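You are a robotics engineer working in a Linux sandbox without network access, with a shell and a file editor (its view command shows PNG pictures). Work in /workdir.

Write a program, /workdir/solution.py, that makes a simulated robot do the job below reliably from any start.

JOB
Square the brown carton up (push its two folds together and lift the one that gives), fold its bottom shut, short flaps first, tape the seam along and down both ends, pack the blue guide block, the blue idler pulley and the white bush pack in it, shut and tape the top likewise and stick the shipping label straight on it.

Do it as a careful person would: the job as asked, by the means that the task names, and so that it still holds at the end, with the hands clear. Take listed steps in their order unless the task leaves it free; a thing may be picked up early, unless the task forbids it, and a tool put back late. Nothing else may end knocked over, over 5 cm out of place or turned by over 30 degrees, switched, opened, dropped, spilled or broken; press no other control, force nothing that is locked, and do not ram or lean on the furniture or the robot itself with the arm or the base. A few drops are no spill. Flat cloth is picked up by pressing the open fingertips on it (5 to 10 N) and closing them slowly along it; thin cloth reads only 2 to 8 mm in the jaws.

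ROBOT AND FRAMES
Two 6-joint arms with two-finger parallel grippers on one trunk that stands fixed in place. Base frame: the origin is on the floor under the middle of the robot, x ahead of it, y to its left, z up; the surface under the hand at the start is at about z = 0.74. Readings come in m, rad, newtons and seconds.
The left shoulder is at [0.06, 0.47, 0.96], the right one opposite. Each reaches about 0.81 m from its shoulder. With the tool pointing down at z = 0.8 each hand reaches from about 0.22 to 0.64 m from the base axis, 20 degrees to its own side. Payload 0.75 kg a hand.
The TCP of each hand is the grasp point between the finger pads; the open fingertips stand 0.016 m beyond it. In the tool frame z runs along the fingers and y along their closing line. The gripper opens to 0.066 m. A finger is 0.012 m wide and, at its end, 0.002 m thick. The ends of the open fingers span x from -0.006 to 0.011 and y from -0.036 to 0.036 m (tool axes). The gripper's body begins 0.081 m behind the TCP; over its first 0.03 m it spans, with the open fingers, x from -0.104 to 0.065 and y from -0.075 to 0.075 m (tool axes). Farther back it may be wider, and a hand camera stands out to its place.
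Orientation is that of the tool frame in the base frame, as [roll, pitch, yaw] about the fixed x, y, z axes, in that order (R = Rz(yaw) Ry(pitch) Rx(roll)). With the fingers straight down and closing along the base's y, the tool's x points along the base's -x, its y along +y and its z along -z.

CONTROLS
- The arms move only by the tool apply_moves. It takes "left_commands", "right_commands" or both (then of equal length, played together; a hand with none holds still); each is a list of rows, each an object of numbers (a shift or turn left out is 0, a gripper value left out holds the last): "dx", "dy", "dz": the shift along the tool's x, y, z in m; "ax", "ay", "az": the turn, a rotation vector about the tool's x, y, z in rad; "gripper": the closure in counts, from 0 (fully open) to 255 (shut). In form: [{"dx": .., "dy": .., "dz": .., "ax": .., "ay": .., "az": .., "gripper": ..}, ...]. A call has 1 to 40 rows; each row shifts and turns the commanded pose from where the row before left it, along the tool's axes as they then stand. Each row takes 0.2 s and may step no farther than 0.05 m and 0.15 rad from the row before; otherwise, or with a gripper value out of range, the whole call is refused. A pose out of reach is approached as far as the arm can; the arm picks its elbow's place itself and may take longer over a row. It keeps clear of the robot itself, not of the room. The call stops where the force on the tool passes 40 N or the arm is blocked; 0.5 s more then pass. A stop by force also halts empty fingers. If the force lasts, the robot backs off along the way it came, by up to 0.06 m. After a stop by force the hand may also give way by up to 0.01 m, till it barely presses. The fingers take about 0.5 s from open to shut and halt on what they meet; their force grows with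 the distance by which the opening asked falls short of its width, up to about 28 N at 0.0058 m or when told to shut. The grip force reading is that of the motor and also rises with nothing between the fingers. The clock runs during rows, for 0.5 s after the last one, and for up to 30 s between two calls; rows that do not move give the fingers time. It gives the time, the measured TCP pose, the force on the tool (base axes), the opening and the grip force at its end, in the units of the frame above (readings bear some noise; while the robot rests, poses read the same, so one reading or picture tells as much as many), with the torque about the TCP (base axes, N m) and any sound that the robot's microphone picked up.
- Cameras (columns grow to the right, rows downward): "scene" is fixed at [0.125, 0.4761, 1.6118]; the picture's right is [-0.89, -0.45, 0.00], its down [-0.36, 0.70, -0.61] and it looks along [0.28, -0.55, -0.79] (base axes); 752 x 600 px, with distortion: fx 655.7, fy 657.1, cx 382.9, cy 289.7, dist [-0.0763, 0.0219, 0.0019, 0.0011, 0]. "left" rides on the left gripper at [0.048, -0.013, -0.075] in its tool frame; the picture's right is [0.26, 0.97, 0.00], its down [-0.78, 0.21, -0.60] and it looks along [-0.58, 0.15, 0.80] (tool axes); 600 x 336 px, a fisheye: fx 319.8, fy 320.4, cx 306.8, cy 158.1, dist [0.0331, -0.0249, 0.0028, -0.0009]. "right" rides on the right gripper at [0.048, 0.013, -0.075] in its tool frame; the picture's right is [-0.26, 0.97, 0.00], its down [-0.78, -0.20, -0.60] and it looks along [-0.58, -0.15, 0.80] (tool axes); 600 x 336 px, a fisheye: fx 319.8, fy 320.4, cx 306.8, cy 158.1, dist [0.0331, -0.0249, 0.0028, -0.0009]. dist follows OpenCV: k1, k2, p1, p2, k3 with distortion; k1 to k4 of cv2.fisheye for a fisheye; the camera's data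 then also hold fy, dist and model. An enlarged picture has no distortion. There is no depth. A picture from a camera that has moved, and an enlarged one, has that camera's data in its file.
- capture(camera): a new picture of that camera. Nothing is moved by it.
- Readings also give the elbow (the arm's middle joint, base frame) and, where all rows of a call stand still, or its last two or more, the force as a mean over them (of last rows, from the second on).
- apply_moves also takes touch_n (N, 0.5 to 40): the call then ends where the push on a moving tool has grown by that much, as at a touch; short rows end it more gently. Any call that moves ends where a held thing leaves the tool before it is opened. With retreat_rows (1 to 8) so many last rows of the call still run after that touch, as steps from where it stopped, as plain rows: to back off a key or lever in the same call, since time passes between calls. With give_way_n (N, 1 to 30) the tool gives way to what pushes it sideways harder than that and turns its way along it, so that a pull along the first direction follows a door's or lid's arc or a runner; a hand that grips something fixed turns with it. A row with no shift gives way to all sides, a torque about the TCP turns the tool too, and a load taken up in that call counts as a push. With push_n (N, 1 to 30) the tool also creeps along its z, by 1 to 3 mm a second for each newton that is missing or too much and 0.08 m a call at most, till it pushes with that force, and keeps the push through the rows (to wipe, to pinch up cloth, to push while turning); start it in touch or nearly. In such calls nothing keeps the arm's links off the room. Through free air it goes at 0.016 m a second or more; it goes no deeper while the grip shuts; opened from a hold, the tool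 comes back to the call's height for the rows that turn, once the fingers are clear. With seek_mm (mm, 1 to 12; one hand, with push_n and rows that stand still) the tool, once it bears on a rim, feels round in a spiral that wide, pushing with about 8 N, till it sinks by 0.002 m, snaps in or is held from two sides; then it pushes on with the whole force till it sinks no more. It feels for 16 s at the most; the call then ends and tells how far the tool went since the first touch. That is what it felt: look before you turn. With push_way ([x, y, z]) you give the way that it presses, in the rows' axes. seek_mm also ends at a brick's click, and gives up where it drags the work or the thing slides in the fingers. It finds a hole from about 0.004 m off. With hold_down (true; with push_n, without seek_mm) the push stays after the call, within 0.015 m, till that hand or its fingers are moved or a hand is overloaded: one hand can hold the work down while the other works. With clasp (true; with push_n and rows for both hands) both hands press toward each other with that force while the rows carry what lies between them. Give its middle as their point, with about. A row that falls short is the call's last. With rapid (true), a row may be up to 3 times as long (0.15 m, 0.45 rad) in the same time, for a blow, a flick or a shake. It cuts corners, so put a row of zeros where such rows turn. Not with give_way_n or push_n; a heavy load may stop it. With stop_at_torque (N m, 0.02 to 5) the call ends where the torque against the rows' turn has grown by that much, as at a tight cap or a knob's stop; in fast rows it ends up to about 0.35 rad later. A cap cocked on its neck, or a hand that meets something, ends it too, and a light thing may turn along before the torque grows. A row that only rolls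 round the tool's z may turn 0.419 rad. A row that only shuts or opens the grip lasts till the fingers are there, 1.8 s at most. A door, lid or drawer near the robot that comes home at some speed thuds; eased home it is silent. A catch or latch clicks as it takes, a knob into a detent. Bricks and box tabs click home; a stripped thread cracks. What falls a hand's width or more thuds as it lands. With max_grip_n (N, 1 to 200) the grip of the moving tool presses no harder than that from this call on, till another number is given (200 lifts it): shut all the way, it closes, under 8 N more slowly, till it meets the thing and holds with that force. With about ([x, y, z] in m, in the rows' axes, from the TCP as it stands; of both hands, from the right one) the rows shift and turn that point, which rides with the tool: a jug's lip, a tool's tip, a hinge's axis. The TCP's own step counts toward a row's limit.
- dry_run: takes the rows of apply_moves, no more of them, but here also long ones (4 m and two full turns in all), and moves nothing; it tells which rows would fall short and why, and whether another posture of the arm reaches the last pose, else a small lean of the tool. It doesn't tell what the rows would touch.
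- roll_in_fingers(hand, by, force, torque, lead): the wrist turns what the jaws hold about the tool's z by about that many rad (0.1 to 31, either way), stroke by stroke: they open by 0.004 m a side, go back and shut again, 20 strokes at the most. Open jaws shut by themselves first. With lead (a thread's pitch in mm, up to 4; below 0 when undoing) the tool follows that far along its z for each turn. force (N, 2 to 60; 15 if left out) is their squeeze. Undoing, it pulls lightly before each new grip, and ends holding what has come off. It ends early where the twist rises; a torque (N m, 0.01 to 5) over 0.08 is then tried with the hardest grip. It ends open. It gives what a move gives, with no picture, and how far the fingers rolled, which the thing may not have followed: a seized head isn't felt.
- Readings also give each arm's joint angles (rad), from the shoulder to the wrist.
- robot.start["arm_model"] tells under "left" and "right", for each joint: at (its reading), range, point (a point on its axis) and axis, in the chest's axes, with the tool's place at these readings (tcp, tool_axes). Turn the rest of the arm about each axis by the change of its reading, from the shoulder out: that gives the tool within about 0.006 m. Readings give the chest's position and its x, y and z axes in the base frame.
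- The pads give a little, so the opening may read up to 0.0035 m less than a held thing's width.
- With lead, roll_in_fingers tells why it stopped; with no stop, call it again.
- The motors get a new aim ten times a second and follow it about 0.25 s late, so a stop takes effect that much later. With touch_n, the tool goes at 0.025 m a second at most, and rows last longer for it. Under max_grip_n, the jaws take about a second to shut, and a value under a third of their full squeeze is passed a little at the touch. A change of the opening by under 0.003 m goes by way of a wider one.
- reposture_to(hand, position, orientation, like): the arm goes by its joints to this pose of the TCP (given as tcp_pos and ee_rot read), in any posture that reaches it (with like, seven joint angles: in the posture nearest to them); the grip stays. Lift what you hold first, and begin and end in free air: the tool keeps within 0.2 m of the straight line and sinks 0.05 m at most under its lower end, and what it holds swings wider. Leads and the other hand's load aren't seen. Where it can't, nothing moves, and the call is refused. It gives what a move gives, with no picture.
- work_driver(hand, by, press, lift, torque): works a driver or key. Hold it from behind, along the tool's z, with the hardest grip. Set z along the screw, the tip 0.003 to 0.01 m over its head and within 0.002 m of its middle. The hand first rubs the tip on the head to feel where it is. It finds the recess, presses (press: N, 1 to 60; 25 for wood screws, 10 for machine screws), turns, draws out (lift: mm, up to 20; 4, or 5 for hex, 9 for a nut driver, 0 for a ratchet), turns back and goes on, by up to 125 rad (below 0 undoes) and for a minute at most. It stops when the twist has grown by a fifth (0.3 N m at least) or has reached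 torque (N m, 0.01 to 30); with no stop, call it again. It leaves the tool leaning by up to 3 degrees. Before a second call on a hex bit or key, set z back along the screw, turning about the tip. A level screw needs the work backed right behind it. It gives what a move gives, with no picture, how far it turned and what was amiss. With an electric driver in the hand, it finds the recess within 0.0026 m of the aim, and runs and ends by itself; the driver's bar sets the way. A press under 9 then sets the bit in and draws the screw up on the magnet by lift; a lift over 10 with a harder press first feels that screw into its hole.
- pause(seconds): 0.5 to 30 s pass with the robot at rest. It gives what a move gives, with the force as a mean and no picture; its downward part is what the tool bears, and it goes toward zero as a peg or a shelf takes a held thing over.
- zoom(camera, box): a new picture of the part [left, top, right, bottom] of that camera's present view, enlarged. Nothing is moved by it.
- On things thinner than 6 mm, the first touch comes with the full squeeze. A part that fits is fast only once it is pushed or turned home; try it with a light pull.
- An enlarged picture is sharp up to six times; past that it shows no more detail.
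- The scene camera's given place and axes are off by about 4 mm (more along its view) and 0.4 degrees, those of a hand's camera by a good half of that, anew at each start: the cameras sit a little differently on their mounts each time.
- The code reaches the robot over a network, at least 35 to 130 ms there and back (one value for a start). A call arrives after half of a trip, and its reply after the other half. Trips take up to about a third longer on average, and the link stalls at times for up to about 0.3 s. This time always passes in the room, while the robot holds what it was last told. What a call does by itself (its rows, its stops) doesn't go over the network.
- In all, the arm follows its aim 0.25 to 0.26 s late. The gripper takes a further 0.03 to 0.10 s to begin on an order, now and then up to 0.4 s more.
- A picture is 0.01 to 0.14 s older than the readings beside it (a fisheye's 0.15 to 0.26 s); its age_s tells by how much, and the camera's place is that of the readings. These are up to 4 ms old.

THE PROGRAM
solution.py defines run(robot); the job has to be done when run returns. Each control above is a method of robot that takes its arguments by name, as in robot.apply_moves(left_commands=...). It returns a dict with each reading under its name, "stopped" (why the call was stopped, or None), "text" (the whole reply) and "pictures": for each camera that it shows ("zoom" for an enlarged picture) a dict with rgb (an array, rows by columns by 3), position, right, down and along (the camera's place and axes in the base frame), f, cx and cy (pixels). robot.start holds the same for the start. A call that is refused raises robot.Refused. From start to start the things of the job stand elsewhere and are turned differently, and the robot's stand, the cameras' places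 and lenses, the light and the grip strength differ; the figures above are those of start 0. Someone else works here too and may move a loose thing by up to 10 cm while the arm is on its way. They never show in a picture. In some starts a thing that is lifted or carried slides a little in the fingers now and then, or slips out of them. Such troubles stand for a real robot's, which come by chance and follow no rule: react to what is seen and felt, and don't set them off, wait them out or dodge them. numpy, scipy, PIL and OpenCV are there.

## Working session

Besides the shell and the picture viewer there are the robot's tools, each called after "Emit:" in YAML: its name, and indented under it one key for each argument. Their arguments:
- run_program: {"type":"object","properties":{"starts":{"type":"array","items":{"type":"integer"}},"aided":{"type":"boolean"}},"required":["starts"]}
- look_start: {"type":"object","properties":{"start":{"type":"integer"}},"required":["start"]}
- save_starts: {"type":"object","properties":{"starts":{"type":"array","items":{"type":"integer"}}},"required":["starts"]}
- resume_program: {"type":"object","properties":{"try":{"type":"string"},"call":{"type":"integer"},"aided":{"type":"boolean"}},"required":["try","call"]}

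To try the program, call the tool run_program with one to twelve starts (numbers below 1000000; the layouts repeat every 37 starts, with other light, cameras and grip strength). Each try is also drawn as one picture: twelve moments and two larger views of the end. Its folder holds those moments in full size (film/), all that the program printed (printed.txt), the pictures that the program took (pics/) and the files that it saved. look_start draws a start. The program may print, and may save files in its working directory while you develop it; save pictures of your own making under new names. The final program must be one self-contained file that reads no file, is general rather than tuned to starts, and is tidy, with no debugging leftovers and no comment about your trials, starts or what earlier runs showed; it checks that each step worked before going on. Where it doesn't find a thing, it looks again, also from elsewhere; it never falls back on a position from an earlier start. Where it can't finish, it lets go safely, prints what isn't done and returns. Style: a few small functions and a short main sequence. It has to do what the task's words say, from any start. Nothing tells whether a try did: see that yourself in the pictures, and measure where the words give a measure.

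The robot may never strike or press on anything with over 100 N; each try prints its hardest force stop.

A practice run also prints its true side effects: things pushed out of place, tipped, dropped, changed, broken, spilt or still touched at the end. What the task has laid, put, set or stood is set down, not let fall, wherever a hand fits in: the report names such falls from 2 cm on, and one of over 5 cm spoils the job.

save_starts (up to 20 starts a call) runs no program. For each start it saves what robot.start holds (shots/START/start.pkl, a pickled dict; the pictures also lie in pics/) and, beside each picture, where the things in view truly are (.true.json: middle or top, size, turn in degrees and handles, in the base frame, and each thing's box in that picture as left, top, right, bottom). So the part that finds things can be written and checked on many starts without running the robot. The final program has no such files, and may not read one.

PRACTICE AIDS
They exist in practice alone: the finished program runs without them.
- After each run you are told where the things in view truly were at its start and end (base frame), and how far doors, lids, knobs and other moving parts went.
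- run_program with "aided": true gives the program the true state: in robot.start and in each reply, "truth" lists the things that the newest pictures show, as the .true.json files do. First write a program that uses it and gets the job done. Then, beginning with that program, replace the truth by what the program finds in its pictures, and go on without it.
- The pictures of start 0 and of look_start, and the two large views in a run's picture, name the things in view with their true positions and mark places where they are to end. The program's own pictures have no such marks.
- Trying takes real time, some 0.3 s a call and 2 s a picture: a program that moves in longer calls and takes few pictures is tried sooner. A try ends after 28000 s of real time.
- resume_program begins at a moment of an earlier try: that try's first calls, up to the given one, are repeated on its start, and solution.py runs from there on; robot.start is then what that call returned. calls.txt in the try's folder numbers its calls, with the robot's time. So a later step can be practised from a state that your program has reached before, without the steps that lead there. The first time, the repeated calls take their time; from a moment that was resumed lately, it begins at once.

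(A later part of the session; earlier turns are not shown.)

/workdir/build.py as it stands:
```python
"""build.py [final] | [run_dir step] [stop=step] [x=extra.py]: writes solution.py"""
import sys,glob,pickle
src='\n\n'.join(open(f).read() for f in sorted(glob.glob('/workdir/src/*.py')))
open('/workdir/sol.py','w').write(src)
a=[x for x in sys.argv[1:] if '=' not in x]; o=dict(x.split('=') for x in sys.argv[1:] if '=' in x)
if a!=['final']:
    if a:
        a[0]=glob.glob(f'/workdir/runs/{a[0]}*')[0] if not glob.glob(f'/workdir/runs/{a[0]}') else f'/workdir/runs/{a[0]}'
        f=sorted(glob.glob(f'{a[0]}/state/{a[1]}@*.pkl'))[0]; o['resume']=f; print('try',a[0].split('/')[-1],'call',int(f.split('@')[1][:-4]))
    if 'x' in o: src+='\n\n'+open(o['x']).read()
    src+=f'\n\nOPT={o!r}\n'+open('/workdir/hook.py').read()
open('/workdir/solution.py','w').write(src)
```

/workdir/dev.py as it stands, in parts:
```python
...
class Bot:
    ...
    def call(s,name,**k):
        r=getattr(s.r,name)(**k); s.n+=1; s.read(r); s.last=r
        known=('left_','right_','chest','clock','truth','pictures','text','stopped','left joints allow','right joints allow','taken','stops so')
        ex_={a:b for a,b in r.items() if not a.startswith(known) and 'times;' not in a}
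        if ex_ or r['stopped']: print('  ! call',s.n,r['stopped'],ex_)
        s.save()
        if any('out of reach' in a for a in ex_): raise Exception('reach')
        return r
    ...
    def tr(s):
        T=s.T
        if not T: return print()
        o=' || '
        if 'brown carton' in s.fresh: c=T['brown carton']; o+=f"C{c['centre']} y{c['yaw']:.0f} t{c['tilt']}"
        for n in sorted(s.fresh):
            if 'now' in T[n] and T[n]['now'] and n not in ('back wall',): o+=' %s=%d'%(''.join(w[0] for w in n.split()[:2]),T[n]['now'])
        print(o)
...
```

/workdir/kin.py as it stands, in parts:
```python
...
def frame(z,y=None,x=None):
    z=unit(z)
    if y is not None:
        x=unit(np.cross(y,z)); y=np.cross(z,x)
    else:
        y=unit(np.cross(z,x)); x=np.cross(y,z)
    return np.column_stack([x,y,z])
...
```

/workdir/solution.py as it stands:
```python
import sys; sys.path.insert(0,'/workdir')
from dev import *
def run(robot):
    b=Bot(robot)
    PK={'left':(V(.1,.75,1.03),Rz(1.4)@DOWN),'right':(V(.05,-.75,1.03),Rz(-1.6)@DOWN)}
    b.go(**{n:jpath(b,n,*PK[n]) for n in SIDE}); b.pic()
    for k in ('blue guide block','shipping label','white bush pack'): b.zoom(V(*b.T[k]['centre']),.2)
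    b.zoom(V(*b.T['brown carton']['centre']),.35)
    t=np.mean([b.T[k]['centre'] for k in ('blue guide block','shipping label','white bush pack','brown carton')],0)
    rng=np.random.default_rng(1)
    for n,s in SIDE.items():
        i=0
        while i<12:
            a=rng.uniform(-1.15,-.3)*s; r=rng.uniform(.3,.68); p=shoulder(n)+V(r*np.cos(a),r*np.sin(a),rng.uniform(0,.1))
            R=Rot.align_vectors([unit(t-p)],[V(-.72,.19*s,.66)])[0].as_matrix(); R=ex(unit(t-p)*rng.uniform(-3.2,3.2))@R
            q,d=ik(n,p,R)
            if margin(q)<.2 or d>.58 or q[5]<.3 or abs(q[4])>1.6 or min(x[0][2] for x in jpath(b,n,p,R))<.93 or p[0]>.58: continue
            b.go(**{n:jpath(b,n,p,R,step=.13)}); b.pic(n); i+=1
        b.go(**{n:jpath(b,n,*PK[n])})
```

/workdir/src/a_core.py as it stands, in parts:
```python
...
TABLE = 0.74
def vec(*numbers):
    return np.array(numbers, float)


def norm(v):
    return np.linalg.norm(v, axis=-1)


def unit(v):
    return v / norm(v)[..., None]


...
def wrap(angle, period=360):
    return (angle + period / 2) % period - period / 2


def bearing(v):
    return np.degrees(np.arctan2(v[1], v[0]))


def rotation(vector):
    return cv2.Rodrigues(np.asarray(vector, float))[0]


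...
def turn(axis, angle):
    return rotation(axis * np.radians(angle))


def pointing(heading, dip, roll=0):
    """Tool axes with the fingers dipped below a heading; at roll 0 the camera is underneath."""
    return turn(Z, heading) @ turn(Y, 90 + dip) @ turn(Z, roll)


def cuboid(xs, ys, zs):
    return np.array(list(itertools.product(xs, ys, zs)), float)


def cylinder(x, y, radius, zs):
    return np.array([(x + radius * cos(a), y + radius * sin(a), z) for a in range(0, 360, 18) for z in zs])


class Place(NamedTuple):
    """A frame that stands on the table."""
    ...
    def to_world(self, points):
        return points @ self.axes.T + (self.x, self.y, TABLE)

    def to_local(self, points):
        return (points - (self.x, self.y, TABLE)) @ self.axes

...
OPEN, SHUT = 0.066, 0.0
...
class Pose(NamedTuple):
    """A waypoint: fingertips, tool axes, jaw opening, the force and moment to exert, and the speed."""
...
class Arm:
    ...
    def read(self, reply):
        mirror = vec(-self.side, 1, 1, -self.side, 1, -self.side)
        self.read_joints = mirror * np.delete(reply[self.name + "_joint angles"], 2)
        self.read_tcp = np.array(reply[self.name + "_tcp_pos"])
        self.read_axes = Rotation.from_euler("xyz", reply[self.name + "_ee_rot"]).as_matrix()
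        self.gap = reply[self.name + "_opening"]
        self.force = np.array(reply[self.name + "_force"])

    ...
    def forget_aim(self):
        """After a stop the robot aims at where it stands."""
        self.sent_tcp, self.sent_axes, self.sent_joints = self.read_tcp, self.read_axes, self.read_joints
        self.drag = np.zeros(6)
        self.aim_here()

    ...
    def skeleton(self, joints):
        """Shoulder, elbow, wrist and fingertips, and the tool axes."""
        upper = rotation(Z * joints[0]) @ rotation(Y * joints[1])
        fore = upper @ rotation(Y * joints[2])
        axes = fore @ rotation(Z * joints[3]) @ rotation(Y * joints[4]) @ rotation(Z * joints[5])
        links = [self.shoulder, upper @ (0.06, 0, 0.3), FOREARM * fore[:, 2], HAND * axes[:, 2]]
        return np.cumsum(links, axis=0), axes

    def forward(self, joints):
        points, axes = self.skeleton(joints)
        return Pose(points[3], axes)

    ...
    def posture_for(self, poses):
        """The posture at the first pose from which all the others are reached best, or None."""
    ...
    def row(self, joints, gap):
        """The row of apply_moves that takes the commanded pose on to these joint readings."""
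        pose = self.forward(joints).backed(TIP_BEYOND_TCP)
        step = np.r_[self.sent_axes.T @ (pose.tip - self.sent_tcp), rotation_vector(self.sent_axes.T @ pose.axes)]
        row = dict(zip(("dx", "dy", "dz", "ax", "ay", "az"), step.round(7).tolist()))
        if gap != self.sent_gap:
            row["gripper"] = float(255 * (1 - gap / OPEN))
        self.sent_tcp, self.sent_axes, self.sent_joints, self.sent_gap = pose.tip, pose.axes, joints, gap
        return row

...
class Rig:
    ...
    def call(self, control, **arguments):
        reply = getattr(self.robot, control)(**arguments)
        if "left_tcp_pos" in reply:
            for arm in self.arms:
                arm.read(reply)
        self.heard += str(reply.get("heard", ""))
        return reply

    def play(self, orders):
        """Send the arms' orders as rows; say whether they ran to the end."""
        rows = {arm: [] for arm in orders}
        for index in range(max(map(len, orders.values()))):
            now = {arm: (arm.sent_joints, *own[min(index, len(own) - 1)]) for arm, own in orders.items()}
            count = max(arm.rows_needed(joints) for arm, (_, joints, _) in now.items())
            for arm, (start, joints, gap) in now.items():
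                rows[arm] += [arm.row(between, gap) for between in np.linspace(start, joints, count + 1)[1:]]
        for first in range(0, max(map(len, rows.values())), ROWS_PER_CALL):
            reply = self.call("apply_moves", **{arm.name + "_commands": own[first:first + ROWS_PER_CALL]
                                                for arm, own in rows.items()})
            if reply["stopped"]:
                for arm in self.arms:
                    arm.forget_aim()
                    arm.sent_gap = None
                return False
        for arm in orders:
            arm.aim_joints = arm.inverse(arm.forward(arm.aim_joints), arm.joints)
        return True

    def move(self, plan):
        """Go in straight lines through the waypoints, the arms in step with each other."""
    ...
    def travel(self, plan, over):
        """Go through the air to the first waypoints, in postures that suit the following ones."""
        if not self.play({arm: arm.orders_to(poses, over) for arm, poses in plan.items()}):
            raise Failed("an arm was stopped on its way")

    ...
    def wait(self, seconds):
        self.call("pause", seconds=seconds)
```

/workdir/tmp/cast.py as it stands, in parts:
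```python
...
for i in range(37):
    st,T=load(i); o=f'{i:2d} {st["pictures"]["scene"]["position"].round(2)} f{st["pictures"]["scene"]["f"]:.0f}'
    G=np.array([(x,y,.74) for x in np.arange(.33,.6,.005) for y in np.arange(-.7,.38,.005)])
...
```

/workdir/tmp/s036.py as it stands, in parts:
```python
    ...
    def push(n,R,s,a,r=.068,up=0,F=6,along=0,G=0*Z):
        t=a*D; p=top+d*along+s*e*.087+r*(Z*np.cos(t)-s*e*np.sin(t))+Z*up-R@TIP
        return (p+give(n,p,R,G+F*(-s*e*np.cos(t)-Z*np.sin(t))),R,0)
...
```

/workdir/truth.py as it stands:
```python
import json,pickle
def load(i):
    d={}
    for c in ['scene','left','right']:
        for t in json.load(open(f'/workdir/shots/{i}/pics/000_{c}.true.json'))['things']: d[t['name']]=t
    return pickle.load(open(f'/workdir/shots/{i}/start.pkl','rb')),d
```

View /workdir/tmp/a.png

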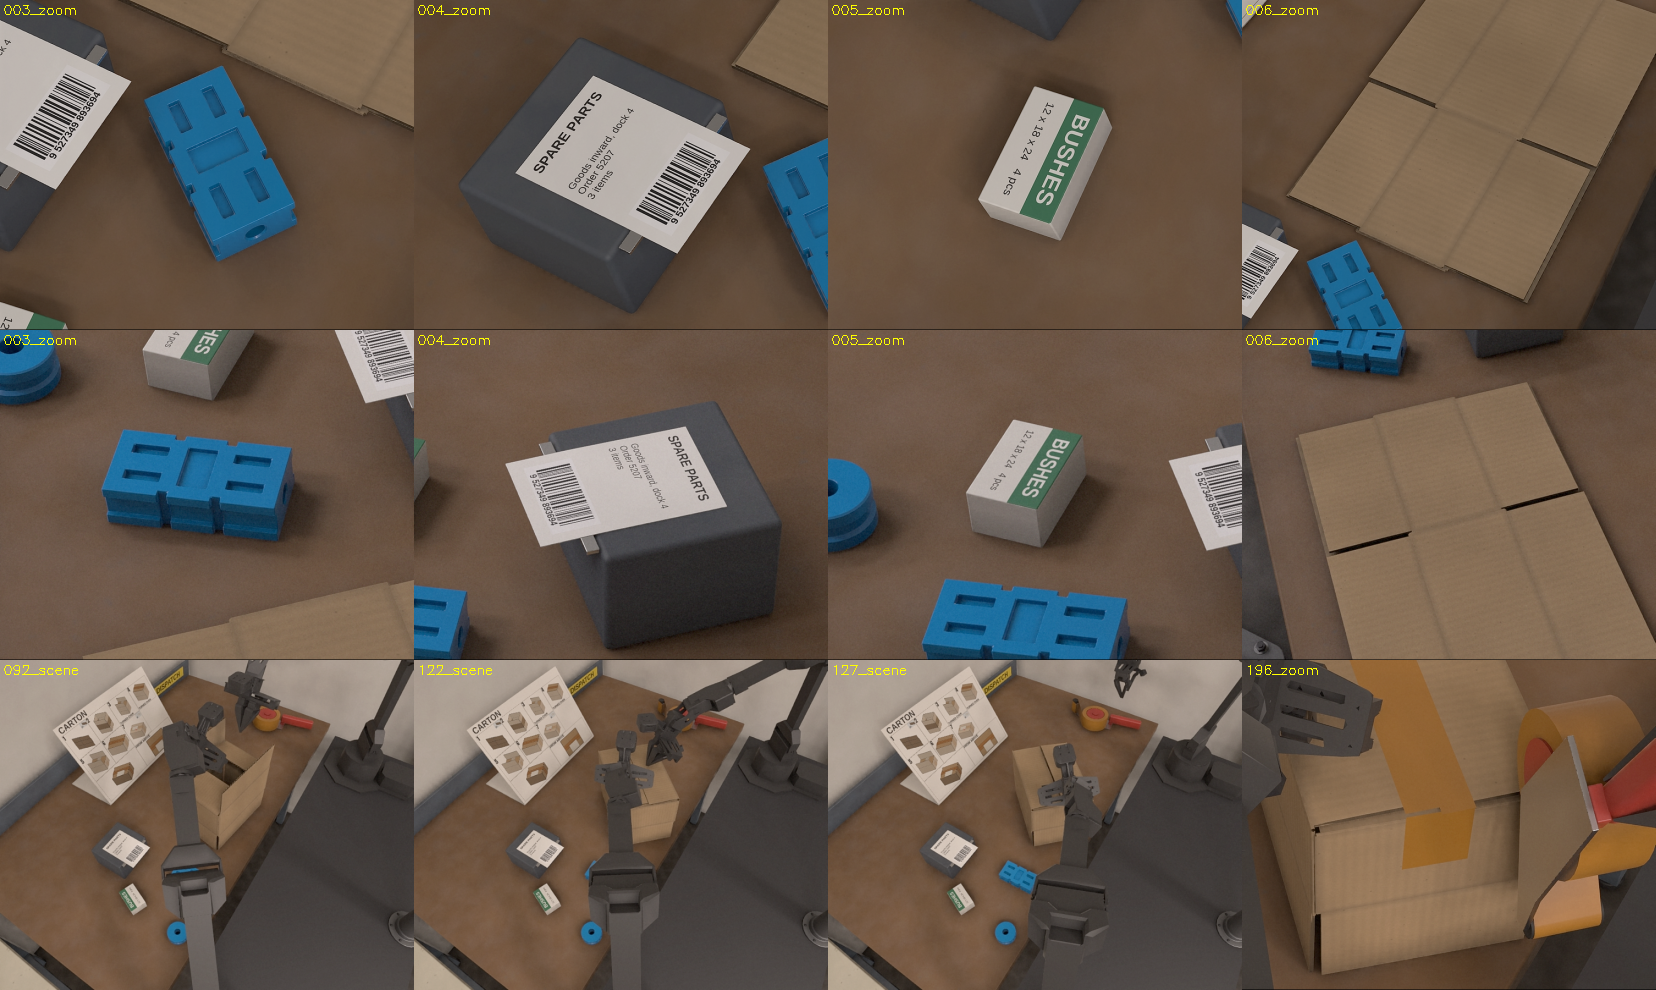

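```bash
cd /workdir && cat > src/b_vision.py <<'E'
# ------------------------------------------------------------------ the things

HALF_LENGTH, HALF_WIDTH, WALL, FLAP, CARD = 0.12, 0.085, 0.101, 0.085, 0.0035
FOLD, FLAT_SIDE, SLOT = HALF_LENGTH + HALF_WIDTH, WALL / 2 + FLAP, HALF_LENGTH - HALF_WIDTH
LABEL_HEIGHT = 0.075
ROLLER = vec(0.107, -0.057, 0.029)


class Thing(NamedTuple):
    """Something to look for: its colour and its convex parts in its own frame."""
    name: str
    colour: str
    solids: list

    @property
    def corners(self):
        return np.vstack(self.solids)


BLOCK = Thing("guide block", "blue", [cuboid((-0.052, 0.052), (-0.026, 0.026), (0, 0.028))])
PULLEY = Thing("idler pulley", "blue", [cylinder(0, 0, 0.027, (0, 0.026))])
PACK = Thing("bush pack", "pale", [cuboid((-0.035, 0.035), (-0.0225, 0.0225), (0, 0.03))])
GOODS = BLOCK, PULLEY, PACK
LABEL = Thing("label", "white", [cuboid((-0.057, 0.057), (-0.038, 0.038), [LABEL_HEIGHT])])
FLAT = Thing("flat carton", "card", [cuboid((-FLAT_SIDE, FLAT_SIDE), (-0.203, 0.203), (0.002, 0.011))])
GUN = Thing("tape gun", "gun", [cylinder(0, 0, 0.054, (0.005, 0.053)),
                                cuboid((-0.188, -0.06), (-0.038, -0.016), (0.014, 0.044))])


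# ------------------------------------------------------------------ vision

def tones(picture):
    """Brightness, warmth and yellowness; shade changes only the first."""
    red, green, blue = np.log(cv2.GaussianBlur(picture["rgb"].astype(np.float32), (0, 0), 1) + 4).transpose(2, 0, 1)
    return green, red - blue, 2 * green - red - blue


def table_tint(picture):
    """Warmth and yellowness of the table top as this camera renders them."""
    light, warm, yellow = tones(picture)
    plain = (np.abs(yellow - np.median(yellow)) < 0.15) & (light > 3.3)
    brown = plain & (warm > np.percentile(warm[plain], 93) - 0.2)
    return np.median(warm[brown]), np.percentile(yellow[brown], 33)


def colour_maps(picture, tint):
    """For each colour 1 where it shows, -1 where it does not and 0 where the grey robot may hide it."""
    light, warm, yellow = tones(picture)
    warm, yellow = warm - tint[0], yellow - tint[1]
    brown = np.abs(warm) < 0.22
    light = light - np.median(light[brown & (np.abs(yellow) < 0.04)])
    grey = (np.abs(warm + 0.62) < 0.36) & (np.abs(yellow) < 0.25)
    hidden = cv2.morphologyEx(grey.astype(np.uint8), cv2.MORPH_OPEN, np.ones((7, 7))) > 0
    green = (yellow > 0.35) & (np.abs(warm + 0.8) < 0.4)
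    tape, red = (yellow > 0.2) & (warm > 0.25), (yellow < -0.4) & (warm > 0.1)
    white = cv2.morphologyEx((grey & (light > 0.6)).astype(np.uint8), cv2.MORPH_CLOSE, np.ones((5, 5))) > 0
    elsewhere = np.where(hidden, 0.0, -1.0)
    return {"light": light,
            "shown": 1.0 - hidden,
            "brown": np.where(brown, 1, elsewhere),
            "card": np.where(warm > -0.22, np.clip(yellow / 0.045 - 1, -1, 1), elsewhere),
            "blue": np.where(warm < -1.2, 1, elsewhere),
            "pale": np.where(green, 3, np.where(grey & (light > -0.3), 1, elsewhere)),
            "white": np.where(white, 1, elsewhere),
            "tape": np.where(tape, 1, elsewhere),
            "gun": np.where(red, 2, np.where(tape, 1, elsewhere))}


class View:
    """A picture, and where its camera truly was."""

    def __init__(self, picture, tint, arm=None):
        self.picture, self.arm, self.maps = picture, arm, colour_maps(picture, tint)
        self.mount = np.array(picture["position"]), np.column_stack([picture[k] for k in ("right", "down", "along")])
        if arm:
            self.read_joints = arm.read_joints
            self.mount = (arm.read_axes.T @ (self.mount[0] - arm.read_tcp) - TIP_BEYOND_TCP * Z,
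                          arm.read_axes.T @ self.mount[1])

    def correct(self, scene_error):
        position, axes = self.mount
        if self.arm:
            tool = self.arm.forward(self.read_joints + self.arm.joint_error)
            self.position, self.axes = tool.tip + tool.axes @ (position + self.arm.camera_error), tool.axes @ axes
        else:
            self.position, self.axes = position + axes @ scene_error[:3], axes @ rotation(scene_error[3:])
        return self

    def project(self, points):
        lens, k = self.picture, self.picture["dist"]
        x, y, z = np.moveaxis((points - self.position) @ self.axes, -1, 0)
        if lens.get("model") == "fisheye":
            off = np.hypot(x, y) + 1e-9
            angle = np.arctan2(off, z)
            gain = angle * np.polyval([*k[::-1], 1], np.minimum(angle, 1.4) ** 2) / off
            u, v = x * gain, y * gain
        else:
            x, y = x / z, y / z
            square = x * x + y * y
            gain = 1 + k[0] * square + k[1] * square ** 2 + 2 * (k[2] * y + k[3] * x)
            u, v = x * gain + k[3] * square, y * gain + k[2] * square
        return np.array([v * lens["fy"] + lens["cy"], u * lens["f"] + lens["cx"]])

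    def sample(self, colour, points):
        return map_coordinates(self.maps[colour], self.project(points), order=1, output=np.float32)

    def along_rays(self, points, height):
        """Where the lines of sight through the points are at this height."""
        rays = points - self.position
        return self.position + rays * ((height - self.position[2]) / rays[..., 2])[..., None]


def level_grid(centre, half, cell):
    steps = np.arange(-half, half + 1) * cell
    return centre + np.stack([*np.meshgrid(steps, steps), np.zeros((steps.size, steps.size))], axis=-1)


def silhouette(view, thing, place, centre, half, cell):
    """The cells of a level grid that the thing covers in the view, and a rim around them."""
    inside = np.zeros((2 * half + 1, 2 * half + 1), np.float32)
    for solid in thing.solids:
        cells = (view.along_rays(place.to_world(solid), centre[2]) - centre)[:, :2] / cell + half
        cv2.fillConvexPoly(inside, cv2.convexHull(np.round(cells * 16).astype(np.int32)), 1, shift=4)
    width = half // 10 * 2 + 1
    return inside, cv2.dilate(inside, cv2.getStructuringElement(cv2.MORPH_ELLIPSE, (width, width))) - inside


def match(view, thing, place, reach, yaws, half):
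    """Slide and turn the thing's silhouette over the view; give the best place, its merit and the cell size."""
    centre = place.at(z=thing.corners[:, 2].mean())
    turned = np.vstack([place._replace(yaw=yaw).to_world(thing.corners) for yaw in yaws])
    cell = 1.15 * np.abs(view.along_rays(turned, centre[2]) - centre).max() / half
    slack = int(reach / cell) + 1
    patch = view.sample(thing.colour, level_grid(centre, half + slack, cell))
    results = []
    for yaw in yaws:
        inside, rim = silhouette(view, thing, place._replace(yaw=yaw), centre, half, cell)
        _, score, _, (column, row) = cv2.minMaxLoc(cv2.matchTemplate(patch, inside - rim, cv2.TM_CCORR))
        window = np.minimum(patch[row:row + len(inside), column:column + len(inside)], 1)
        merit = np.average(window, weights=inside) - np.average(window > 0, weights=rim)
        results.append((score, merit, Place(place.x + (column - slack) * cell, place.y + (row - slack) * cell, yaw)))
    _, merit, place = max(results)
    return place, merit, cell


def locate(view, thing, place, reach, swing):
    """Find the thing within a reach and a swing of a place. Merit 1 is a whole, clean outline."""
    for half, step, next_swing in (20, 10, swing), (30, 6, 8), (60, 2, 2.5), (120, 0.5, 0):
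        yaws = place.yaw + step * np.arange(-(swing // step), swing // step + 1)
        place, merit, cell = match(view, thing, place, reach, yaws, half)
        reach, swing = 4 * cell, min(swing, next_swing)
    return place._replace(yaw=wrap(place.yaw)), merit
E
cat > tmp/tv.py <<'E'
import sys; sys.path.insert(0,'/workdir')
from sol import *
import pickle,time,glob
from truth import load
np.set_printoptions(precision=3,suppress=True,linewidth=200)
def tplace(T):
    o={}
    for th,k,dy,off in ((BLOCK,'blue guide block',90,0),(PULLEY,'blue idler pulley',0,0),(PACK,'white bush pack',0,0),(LABEL,'shipping label',90,0),(FLAT,'brown carton',90,(0,-.085)),(GUN,'red tape gun',0,0)):
        if k not in T: continue
        t=T[k]; p=Place(*t['centre'][:2],t['yaw']+dy)
        if off: p=Place(*p.at(*off)[:2],p.yaw)
        if th is GUN: p=Place(*Place(*t['handles'][0][:2],p.yaw).at(.124,.027)[:2],p.yaw)
        o[th.name]=p
    return o
if __name__=='__main__':
  for i in range(12):
    st,T=load(i); d=pickle.load(open(f'runs/048_start{i}/my/002_scene.pkl','rb')); P=tplace({**T,**d['T']})
    pic=dict(d['cam'],rgb=cv2.imread(f'runs/048_start{i}/my/002_scene.png')[:,:,::-1]); t0=time.time()
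    v=View(pic,table_tint(pic)).correct(np.zeros(6)); o=f'{i} {np.round(table_tint(pic),2)}'
    for th,per in ((FLAT,180),(GUN,360),(LABEL,180),(BLOCK,180),(PULLEY,1),(PACK,180)):
        p,m=locate(v,th,Place(.45,-.15,0),.6,per/2); t=P.get(th.name,p)
        o+=f' | {th.name[-4:]} {(p.x-t.x)*1e3:.0f},{(p.y-t.y)*1e3:.0f},{wrap(p.yaw-t.yaw,per):.1f} m{m:.2f}'
    print(o,round(time.time()-t0,1))
E
python3 build.py final && python3 tmp/tv.py
```

```text
0 [0.64 0.  ] | rton -3,-7,0.0 m0.63 |  gun 3,-12,1.0 m0.80 | abel 202,-136,1.5 m0.50 | lock -3,-5,1.0 m0.94 | lley 160,-152,-0.5 m0.40 | pack -3,-3,0.0 m0.75 0.8
1 [ 0.7  -0.07] | rton 0,-6,1.0 m0.73 |  gun 5,-5,0.0 m0.75 | abel -4,-8,0.5 m0.66 | lock -2,-7,-1.5 m0.83 | lley -3,-7,0.0 m0.74 | pack -5,-10,0.5 m0.67 1.0
2 [ 0.67 -0.  ] | rton 2,5,0.5 m0.66 |  gun 0,0,0.0 m0.80 | abel -0,5,0.5 m0.81 | lock -1,6,-1.0 m0.93 | lley -154,-150,-0.5 m0.37 | pack -0,7,-1.5 m0.71 1.0
3 [ 0.52 -0.02] | rton -10,-12,0.5 m0.88 |  gun -5,-8,-0.5 m0.68 | abel -12,-11,0.0 m0.70 | lock -9,-11,-0.5 m0.83 | lley -9,-10,0.0 m0.79 | pack -10,-8,0.5 m0.75 1.0
4 [ 0.47 -0.04] | rton -2,-1,0.5 m0.84 |  gun 0,0,0.0 m0.74 | abel -4,5,-0.5 m0.79 | lock -5,5,-1.5 m0.87 | lley -5,3,-0.5 m0.83 | pack -5,3,0.5 m0.69 1.0
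5 [0.81 0.02] | rton -4,-6,1.0 m0.65 |  gun 1,0,0.5 m0.71 | abel -6,-3,-0.5 m0.65 | lock -4,-3,-0.5 m0.84 | lley -6,-3,0.0 m0.75 | pack -5,-2,0.5 m0.76 1.0
6 [ 0.6  -0.04] | rton -3,9,0.5 m0.80 |  gun 3,8,0.0 m0.69 | abel -3,14,-0.5 m0.55 | lock -5,15,-0.5 m0.87 | lley -5,19,-0.5 m0.80 | pack -5,17,-0.5 m0.76 1.0
7 [ 0.68 -0.  ] | rton 4,-5,0.5 m0.51 |  gun 5,-3,1.0 m0.73 | abel 1,-5,-0.5 m0.73 | lock -0,-3,-1.5 m0.92 | lley -67,-119,-0.5 m0.43 | pack 0,-4,0.0 m0.85 0.9
8 [0.72 0.03] | rton 10,7,2.5 m0.33 |  gun 49,736,-102.5 m-0.15 | abel 1,9,-0.5 m0.60 | lock 3,9,-0.5 m0.84 | lley 2,10,-0.5 m0.76 | pack 3,10,-1.5 m0.79 0.9
9 [ 0.53 -0.  ] | rton -0,1,1.5 m0.80 |  gun 6,7,-0.5 m0.76 | abel -5,7,0.5 m0.72 | lock -3,6,0.0 m0.86 | lley -5,6,-0.5 m0.80 | pack -5,5,1.0 m0.81 0.8
10 [ 0.58 -0.07] | rton -5,7,0.5 m0.89 |  gun 0,0,0.0 m0.75 | abel -8,7,-0.5 m0.73 | lock -7,8,-1.0 m0.83 | lley -8,8,-0.5 m0.72 | pack -6,7,2.0 m0.68 0.7
11 [0.56 0.01] | rton 6,-10,0.5 m0.52 |  gun 121,617,-138.0 m-0.12 | abel 2,-9,0.0 m0.73 | lock 4,-9,0.5 m0.83 | lley 4,-10,-0.5 m0.75 | pack 5,-10,0.0 m0.83 0.7
```

```bash
cd /workdir && python3 - <<'E'
import re
s=open('src/b_vision.py').read()
s=s.replace('"white": np.where(white, 1, elsewhere)','"white": np.where(white, 1.0, -1.0)')
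s=s.replace("cv2.matchTemplate(patch, inside - rim, cv2.TM_CCORR)","cv2.matchTemplate(patch, inside - rim_weight * rim, cv2.TM_CCORR)")
s=s.replace("    results = []\n","    results, rim_weight = [], 3 if reach > 0.1 else 1\n")
open('src/b_vision.py','w').write(s)
s=open('src/a_core.py').read()
s=s.replace('''        if gap != self.sent_gap:
            row["gripper"] = float(255 * (1 - gap / OPEN))
''','''        row["gripper"] = float(255 * (1 - gap / OPEN))
''')
s=s.replace('''            if reply["stopped"]:
                for arm in self.arms:
                    arm.forget_aim()
                    arm.sent_gap = None
                return False
''','''            if reply["stopped"] or any("out of reach" in key for key in reply):
                pressing = {arm: [arm.aim] for arm in self.arms if arm not in orders and arm.aim.push.any()}
                for arm in self.arms:
                    arm.forget_aim()
                if pressing:
                    self.move(pressing)
                return False
''')
open('src/a_core.py','w').write(s)
E
cat > src/c_bench.py <<'E'
# ------------------------------------------------------------------ the bench

HIGH = 1.0
MIDDLE = Place(0.45, -0.15, 0)


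def sight_clearance(arm, joints, eye, points):
    """How far the arm stays from the lines of sight to the points."""
    bones = arm.skeleton(joints)[0]
    body = np.linspace(bones[:-1], bones[1:], 6).reshape(-1, 1, 3)
    return norm(body - np.linspace(eye, points, 30).reshape(-1, 3)).min()


def eye_pose(arm, eye, target, roll):
    """The pose in which the hand's camera is at the eye and sees the target between the open fingers."""
    sight = unit(target - eye)
    axes = turn(sight, roll) @ Rotation.align_vectors(
        [sight, target - arm.shoulder], [unit(vec(-0.72, 0.19 * arm.side, 0.66)), -X], [np.inf, 1])[0].as_matrix()
    return Pose(eye - axes @ (0.048, -0.013 * arm.side, -0.091), axes, OPEN)


class Bench(Rig):
    """The robot with its cameras, and where things were last seen."""

    def __init__(self, robot):
        super().__init__(robot)
        pictures = robot.start["pictures"]
        self.tints = {name: table_tint(picture) for name, picture in pictures.items()}
        self.scene_eye, self.scene_error = np.array(pictures["scene"]["position"]), np.zeros(6)
        self.places = {}

    def look(self, arm=None):
        """A view from the arm's camera, or else from the scene camera."""
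        name = arm.name if arm else "scene"
        picture = self.call("capture", camera=name)["pictures"][name]
        return View(picture, self.tints[name], arm).correct(self.scene_error)

    def stand_clear(self, arms, points):
        """Fold the arms up where they hide none of the points from the scene camera."""
        def merit(arm, waist):
            joints = arm.posture_for([folded(arm, waist)])
            clearance = sight_clearance(arm, joints, self.scene_eye, points)
            return min(clearance, 0.09) - 0.003 * abs(joints[0] - arm.joints[0])

        def folded(arm, waist):
            return Pose(arm.shoulder + turn(Z, waist) @ (0.27, 0, 0.09), pointing(waist, 90), OPEN)

        waists = {arm: max(arm.side * vec(-105, -20, 10, 40), key=lambda waist: merit(arm, waist)) for arm in arms}
        self.travel({arm: [folded(arm, waist)] for arm, waist in waists.items()}, HIGH + 0.05)

    def look_closely(self, arm, target, height, rolls=(0, 40, -40, 90, -90), aside=0, back=0.05):
        """A view of the target from the arm's camera, or None where the arm cannot bring it there."""
        towards_shoulder = turn(Z, bearing(arm.shoulder - target) + aside) @ X
        for distance, roll in itertools.product(np.arange(back, 0.5, 0.04), rolls):
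            pose = eye_pose(arm, target + distance * towards_shoulder + height * Z, target, roll)
            joints = arm.posture_for([pose])
            if joints is not None and 0.25 < abs(joints[4]) < 1.9 and pose.tip[0] < 0.58 and pose.tip[1] > -0.62:
                self.travel({arm: [pose]}, HIGH)
                return self.look(arm)
        return None


# ------------------------------------------------------------------ calibration

def flat_outline():
    """Points on the edges of the flat carton's upper layer, and the outward normals there."""
    short, long, crease = FLAT_SIDE - CARD, FLAT_SIDE, WALL / 2
    end, near, far = FOLD - CARD, SLOT + CARD, SLOT - CARD
    edges = [((0, FOLD), (crease, FOLD), Y), ((crease, end), (short, end), Y), ((short, end), (short, near), X),
             ((short, near), (crease, near), -Y), ((crease, far), (long, far), Y), ((long, far), (long, -end), X),
             ((long, -end), (crease, -end), -Y), ((crease, -FOLD), (0, -FOLD), -Y)]
    half = np.array([((x, y, np.interp(y, (SLOT, FOLD), (0.0135, 0.008))), normal) for a, b, normal in edges
                     for x, y in np.linspace(a, b, int(norm(vec(*a) - b) / 0.008))[1:-1]])
    return np.concatenate([half, half * (-1, 1, 1)]).swapaxes(0, 1)


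OUTLINE, OUTWARD = flat_outline()
ERROR_SPREAD = np.r_[np.tile([0.02, 0.017, 0.016, 0.055, 0.017, 0.03, 0.0025, 0.0025, 0.0025], 2),
                     0.004, 0.004, 0.008, 0.007, 0.007, 0.007, 0.1, 0.1, 20]


def edge_rays(view, place, reach):
    """Which outline points show as edges near where the place puts them, and the camera's rays to them."""
    points, normals = place.to_world(OUTLINE), OUTWARD @ place.axes.T
    probes = points + np.arange(-reach, reach, 0.0004)[:, None, None] * normals
    drop = view.sample("light", probes - 0.002 * normals) - view.sample("light", probes + 0.002 * normals)
    drop *= view.sample("card", probes - 0.005 * normals) > -0.3
    edges = probes[drop.argmax(axis=0), np.arange(len(points))]
    averted = np.sum(unit(view.position - points) * normals, axis=1) < 0.35
    good = (drop.max(axis=0) > 0.15) & averted & (view.sample("shown", edges + 0.006 * normals) > 0.9)
    return good, (edges[good] - view.position) @ view.axes


def fit_errors(bench, views, place):
    """Find the joint and camera errors that make all views agree on the flat carton; give the misfit left."""
    def adopt(scaled):
        errors = scaled * ERROR_SPREAD
        for arm, own in zip(bench.arms, errors[:18].reshape(2, 9)):
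            arm.joint_error, arm.camera_error = own[:6], own[6:]
        bench.scene_error = errors[18:24]
        for view in views:
            view.correct(bench.scene_error)
        return Place(*(errors[24:] + place))

    def misses(scaled):
        now, lengths = adopt(scaled), []
        for view, (good, rays) in zip(views, sightings):
            hits = now.to_local(view.along_rays(view.position + rays @ view.axes.T, TABLE + OUTLINE[good, 2]))
            lengths.append(np.sum((hits - OUTLINE[good]) * OUTWARD[good], axis=1))
        return np.concatenate(lengths)

    def cost(scaled):
        miss = misses(scaled)
        return np.r_[miss / np.sqrt(1 + np.abs(miss) / (0.2 * reach)) / 0.002, scaled]

    scaled, seen = np.zeros(len(ERROR_SPREAD)), [locate(view, FLAT, place, 0.09, 10)[0] for view in views]
    for reach in 0.02, 0.012, 0.007, 0.005:
        sightings = [edge_rays(view, own, reach) for view, own in zip(views, seen)]
        scaled = least_squares(cost, scaled, ftol=1e-4).x
        seen = [adopt(scaled)] * len(views)
    bench.places[FLAT.name] = seen[0]
    return np.median(np.abs(misses(scaled))), [good.sum() for good, _ in sightings]
E
cat > tmp/tc.py <<'E'
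import sys; sys.path.insert(0,'/workdir'); sys.path.insert(0,'/workdir/tmp')
from tv import *
class R: pass
for s in (0,6,7):
    st,T=load(s%37); r=R(); r.start=st; b=Bench(r); P=tplace(T); views=[]
    print(np.round(list(b.tints.values()),2).ravel())
    for f in sorted(glob.glob(f'runs/050_start{s}/my/*.pkl')):
        d=pickle.load(open(f,'rb')); n=f.split('_')[-1][:-4]
        if n=='zoom': continue
        pic=dict(d['cam'],rgb=cv2.imread(f[:-3]+'png')[:,:,::-1]); arm=getattr(b,n,None)
        if arm:
            m=d['meas'][n]; arm.read({n+'_joint angles':m[2],n+'_tcp_pos':m[0],n+'_ee_rot':Rotation.from_matrix(m[1]).as_euler('xyz'),n+'_opening':0,n+'_force':m[3]})
        v=View(pic,b.tints[n],arm).correct(np.zeros(6))
        if locate(v,FLAT,P[FLAT.name],.09,10)[1]>.35: views.append(v)
    t0=time.time(); p=locate(views[0],FLAT,MIDDLE,.6,90)[0]
    print(fit_errors(b,views,p),time.time()-t0)
    for a in b.arms: print((a.joint_error*1e3).round(),(a.camera_error*1e3).round())
    print(b.scene_error*1e3,np.array(b.places[FLAT.name])-P[FLAT.name]); o=''
    for th,per in ((FLAT,180),(GUN,360),(LABEL,180),(BLOCK,180),(PULLEY,1),(PACK,180)):
        p,m=locate(views[0],th,Place(.45,-.15,0),.6,per/2); t=P.get(th.name,p)
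        o+=f' | {th.name[-4:]} {(p.x-t.x)*1e3:.0f},{(p.y-t.y)*1e3:.0f},{wrap(p.yaw-t.yaw,per):.1f} m{m:.2f}'
    print(o)
E
python3 build.py final && python3 tmp/tc.py; python3 tmp/herr2.py | tail -12 | head -9
```

```text
[ 0.64 -0.    0.62 -0.03  0.63 -0.02]
(np.float64(0.000597605228474879), [np.int64(130), np.int64(87), np.int64(67), np.int64(76), np.int64(18), np.int64(72), np.int64(62), np.int64(85), np.int64(53), np.int64(87), np.int64(88), np.int64(87), np.int64(109)]) 2.7975285053253174
[-12. -12.  14.   6. -24.  23.] [-1.  2.  2.]
[ 26.   3.  -0. -91.  17.  -8.] [-4.  0.  4.]
[-4.049  2.575 16.202 -1.685 -0.014  2.125] [-0.002 -0.001 -0.013]
 | rton -3,-3,0.5 m0.70 |  gun 3,4,0.5 m0.79 | abel -3,-3,0.0 m0.96 | lock -2,-3,0.5 m0.90 | lley -0,-4,-0.5 m0.92 | pack -2,-4,0.5 m0.83
[ 0.6  -0.04  0.52 -0.02  0.54 -0.03]
(np.float64(0.0006240164318412345), [np.int64(152), np.int64(59), np.int64(45), np.int64(64), np.int64(73), np.int64(71), np.int64(65), np.int64(25), np.int64(51), np.int64(51), np.int64(82), np.int64(86), np.int64(81)]) 1.8664379119873047
[-15.   1.   5.  38.  12.  46.] [-6.  3.  3.]
[-4. -6.  7. 55. -3. 46.] [-3. -1. -1.]
[-1.895  2.38  15.176 -1.759 -0.829  1.684] [-0.008  0.005 -0.131]
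 | rton -8,4,0.5 m0.80 |  gun 0,0,0.0 m0.66 | abel -8,3,0.0 m0.85 | lock -7,6,0.0 m0.80 | lley -6,7,-0.5 m0.74 | pack -7,6,-0.5 m0.77
[ 0.67 -0.    0.55  0.02  0.58 -0.02]
(np.float64(0.0008051238092291468), [np.int64(130), np.int64(84), np.int64(81), np.int64(65), np.int64(73), np.int64(42), np.int64(88), np.int64(69), np.int64(76), np.int64(52), np.int64(87), np.int64(87)]) 1.8950142860412598
[-16.   5.   0.  62.  25. -37.] [-6.  4.  1.]
[36.  4. -1. 12. -6. 59.] [ 0. -1.  5.]
[ -1.296   6.698  -2.313  -5.603  -0.265 -10.003] [-0.006  0.015  0.676]
 | rton -5,14,2.0 m0.58 |  gun 0,24,3.0 m0.70 | abel -9,11,0.0 m0.95 | lock -6,10,0.0 m0.90 | lley -7,10,0.0 m0.90 | pack -7,11,0.0 m0.86
0 [0. 0. 0. 0. 0. 0. 0. 0. 0. 0. 0. 0.] [20. 20. 20. 20. 20. 20. 20. 20. 20. 20. 20. 20.] res [1.6 2.2 2.2] [0.62 0.39 0.28]
[[ 11.  -6.   9. -13. -23. -18.   5.  -1.  -4.  -0.  -1.   0.]
 [ 30.  13. -15. -94.  16.  -3.  -3.   1.   2.  -1.  -1.  -0.]
 [  9. -13.  16. -10. -27. -18.  -1.   1.   0.  -1.  -2.   0.]
 [ 25.   9.  -9. -93.  13.  -6.  -2.  -0.   4.  -1.  -0.  -0.]
 [ 13.  14. -17. -41.  15. -43.  -2.  -0.   2.   0.  -1.   0.]
 [-18.  -0.  -4.  51.   3.  29.   0.  -1.  -1.   3.  -5.   0.]
 [ 21.  11. -20. -61.  19.  40.  -2.   0.   5.  -3.  -3.  -0.]
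 [  5.  -2.   5.  -2.  -7.  36.  -1.   0.   4.  -3.  -3.   0.]]
```

```bash
cd /workdir && cat > build.py <<'E'
"""build.py final | lib | [run_dir step] [stop=step] [x=func]: writes sol.py and solution.py (x: function of extra.py run at the end)"""
import sys,glob
src='\n\n'.join(open(f).read() for f in sorted(glob.glob('/workdir/src/*.py')))
open('/workdir/sol.py','w').write(src)
a=[x for x in sys.argv[1:] if '=' not in x]; o=dict(x.split('=') for x in sys.argv[1:] if '=' in x)
if a==['lib']: sys.exit()
if a!=['final']:
    if a:
        o['step']=a[-1]; o['resume']=[]
        for d in a[:-1]:
            for f in sorted(glob.glob(f'/workdir/runs/{d}/state/{a[-1]}@*.pkl') or glob.glob(f'/workdir/runs/{d}_*/state/{a[-1]}@*.pkl')):
                o['resume'].append(f); print('try',f.split('/')[-3],'call',int(f.split('@')[1][:-4]))
    src=f"import sys; sys.path.insert(0,'/workdir')\nimport hook\nhook.OPT={o!r}\nrun=hook.run\n"
open('/workdir/solution.py','w').write(src)
E
cat > hook.py <<'E'
import sys,os,pickle,time,traceback,shutil
import sol
from sol import *
np.set_printoptions(precision=3,suppress=True,linewidth=220)
OPT={}
class S: n=0; T={}; fresh=set(); clock=0; log=None; b=None
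def log(*a): print(*a,file=S.log,flush=True)
def say(*a): print(*a); log(*a)
def mm(v): return ','.join('%.0f'%(1000*x) for x in v)
def who():
    f=sys._getframe(2); o=[]
    while f and len(o)<2:
        if f.f_code.co_name not in ('call','play','move','travel','perform','look','run','<lambda>','call_','play_'): o.append(f.f_code.co_name)
        f=f.f_back
    return '<'.join(o)
def tplaces(T):
    o={}
    for th,k,dy,off in ((BLOCK,'blue guide block',90,0),(PULLEY,'blue idler pulley',0,0),(PACK,'white bush pack',0,0),(LABEL,'shipping label',90,0),(FLAT,'brown carton',90,(0,-.085)),(GUN,'red tape gun',0,0)):
        if k not in T: continue
        t=T[k]; p=Place(*t['centre'][:2],t['yaw']+dy)
        if off: p=Place(*p.at(*off)[:2],p.yaw)
        if th is GUN: p=Place(*Place(*t['handles'][0][:2],p.yaw).at(.124,.027)[:2],p.yaw)
        o[th.name]=p
    return o
def cpose(T):
    """true middle of the walls and axes (eL, eW front->back, eH bottom->top)"""
    c=vec(*T['brown carton']['centre']); d=vec(*T['inside']['top'])-c; eL=turn(Z,T['brown carton']['yaw'])@X
    eW=turn(-eL,np.degrees(np.arctan2(.045,.086)))@unit(d-eL*(d@eL))
    return c+.085*eW,eL,eW,np.cross(eW,eL)
def truth():
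    T=S.T; o=''
    if 'brown carton' in S.fresh and 'inside' in T:
        c,eL,eW,eH=cpose(T); o+=f"C {mm(c)} y{wrap(bearing(eL)+90,180):.0f} up{eH[2]:.2f}"
    for n in sorted(S.fresh):
        if T[n].get('now') and n!='back wall': o+=' %s%d'%(''.join(w[0] for w in n.split()[:2]),T[n]['now'])
    return o
_call,_play,_locate=Rig.call,Rig.play,sol.locate
def call_(s,control,**k):
    r=_call(s,control,**k); S.n+=1; S.clock=r.get('clock',S.clock)
    if 'truth' in r:
        S.fresh={t['name'].replace('brown carton ','') for t in r['truth']}
        for t in r['truth']: S.T[t['name'].replace('brown carton ','')]=t
    known=('left_','right_','chest','clock','truth','pictures','text','stopped','left joints allow','right joints allow','taken','stops so')
    ex={a:b for a,b in r.items() if not a.startswith(known) and 'times;' not in a}
    if ex or r['stopped']: (log if list(ex)==['heard'] and not r['stopped'] else say)('  ! call',S.n,who(),r['stopped'] or '',ex)
    if control=='capture':
        c=k['camera']; p=r['pictures'][c]; cv2.imwrite(f'my/{S.n:03d}_{c}.png',p['rgb'][:,:,::-1])
        pickle.dump({'cam':{k:v for k,v in p.items() if k!='rgb'},'T':S.T,'fresh':S.fresh,'b':s,'who':who()},open(f'my/{S.n:03d}_{c}.pkl','wb')); log(f'[{S.n}] pic {c}',who())
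    return r
def play_(s,orders):
    ok=_play(s,orders); o=f'[{S.n}] {S.clock:.0f}s {who()}'
    for a in s.arms:
        if a in orders or a.aim.push.any(): o+=f' | {a.name[0]} {mm(a.pose.tip)} e {mm(a.pose.tip-a.aim.tip)} f {mm(a.force/1000)} o{a.gap*1000:.0f}'
    log(o,'||',truth()); return ok
def locate_(view,thing,place,reach,swing):
    p,m=_locate(view,thing,place,reach,swing); t=tplaces(S.T).get(thing.name)
    if t is None and 'inside' in S.T and 'carton' in thing.name: c,eL,_,_=cpose(S.T); t=Place(c[0],c[1],bearing(eL)+90)
    if 'fit_errors' not in who(): log(f'    see {thing.name} {mm(p[:2])} y{p.yaw:.1f} m{m:.2f}',f'ERR {mm(vec(*p[:2])-t[:2])} y{wrap(p.yaw-t.yaw,180):.1f}' if t else '')
    return p,m
Rig.__getstate__=lambda s:{k:v for k,v in s.__dict__.items() if k!='robot'}
def run(robot):
    Rig.call,Rig.play,sol.locate=call_,play_,locate_
    os.makedirs('my',exist_ok=True); os.makedirs('state',exist_ok=True); S.log=open('log.txt','w'); shutil.copy('/workdir/sol.py','sol.txt')
    steps=getattr(sol,'STEPS',[]); first=0
    if 'resume' in OPT:
        c=[pickle.load(open(f,'rb')) for f in OPT['resume']]
        b,S.n,S.T=min(c,key=lambda x:sum(norm(a.read_tcp-robot.start[a.name+'_tcp_pos']) for a in x[0].arms)); b.robot=robot; first=int(OPT['step'])
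    else:
        b=Bench(robot)
        for t in robot.start.get('truth',[]): S.T[t['name'].replace('brown carton ','')]=t
    S.b=b
    def keep(i):
        if i!=first: b.wait(.5)
        pickle.dump((b,S.n,S.T),open(f'state/{i}@{S.n}.pkl','wb'))
    try:
        for i in range(first,int(OPT.get('stop',len(steps)))+1):
            keep(i)
            if i==int(OPT.get('stop',len(steps))): break
            log('=====',i,steps[i][0]); steps[i][1](b)
        if 'x' in OPT:
            import extra; getattr(extra,OPT['x'])(b)
        say(f'DONE {S.clock:.0f}s call {S.n}',truth())
    except Failed as e: say(f'FAILED step {i} call {S.n} {S.clock:.0f}s:',e,truth()); log(traceback.format_exc())
    except Exception: say(traceback.format_exc()[-900:])
def view(f):
    d=pickle.load(open(f[:-3]+'pkl','rb')); b=d['b']; n=f.split('_')[-1][:-4]
    v=View(dict(d['cam'],rgb=cv2.imread(f[:-3]+'png')[:,:,::-1]),b.tints[n],getattr(b,n,None)).correct(b.scene_error); v.d=d; return v
E
cat > extra.py <<'E'
from hook import *
def calib(b):
    b.stand_clear(b.arms,cuboid((.3,.6),(-.7,-.4,-.1,.35),[TABLE]))
    v=b.look(); p,m=sol.locate(v,FLAT,MIDDLE,.6,90)
    for arm in b.arms:
        for k in range(14):
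            roll=(k*103)%360
            b.look_closely(arm,p.at(),(.34,.27,.4)[k%3],[roll,roll+20,roll-20],(-45,45,0,20,-20)[k%5],(.0,.2)[k%2])
        b.stand_clear([arm],p.to_world(FLAT.corners))
    b.look()
E
python3 build.py x=calib
```

```text
(no output)
```

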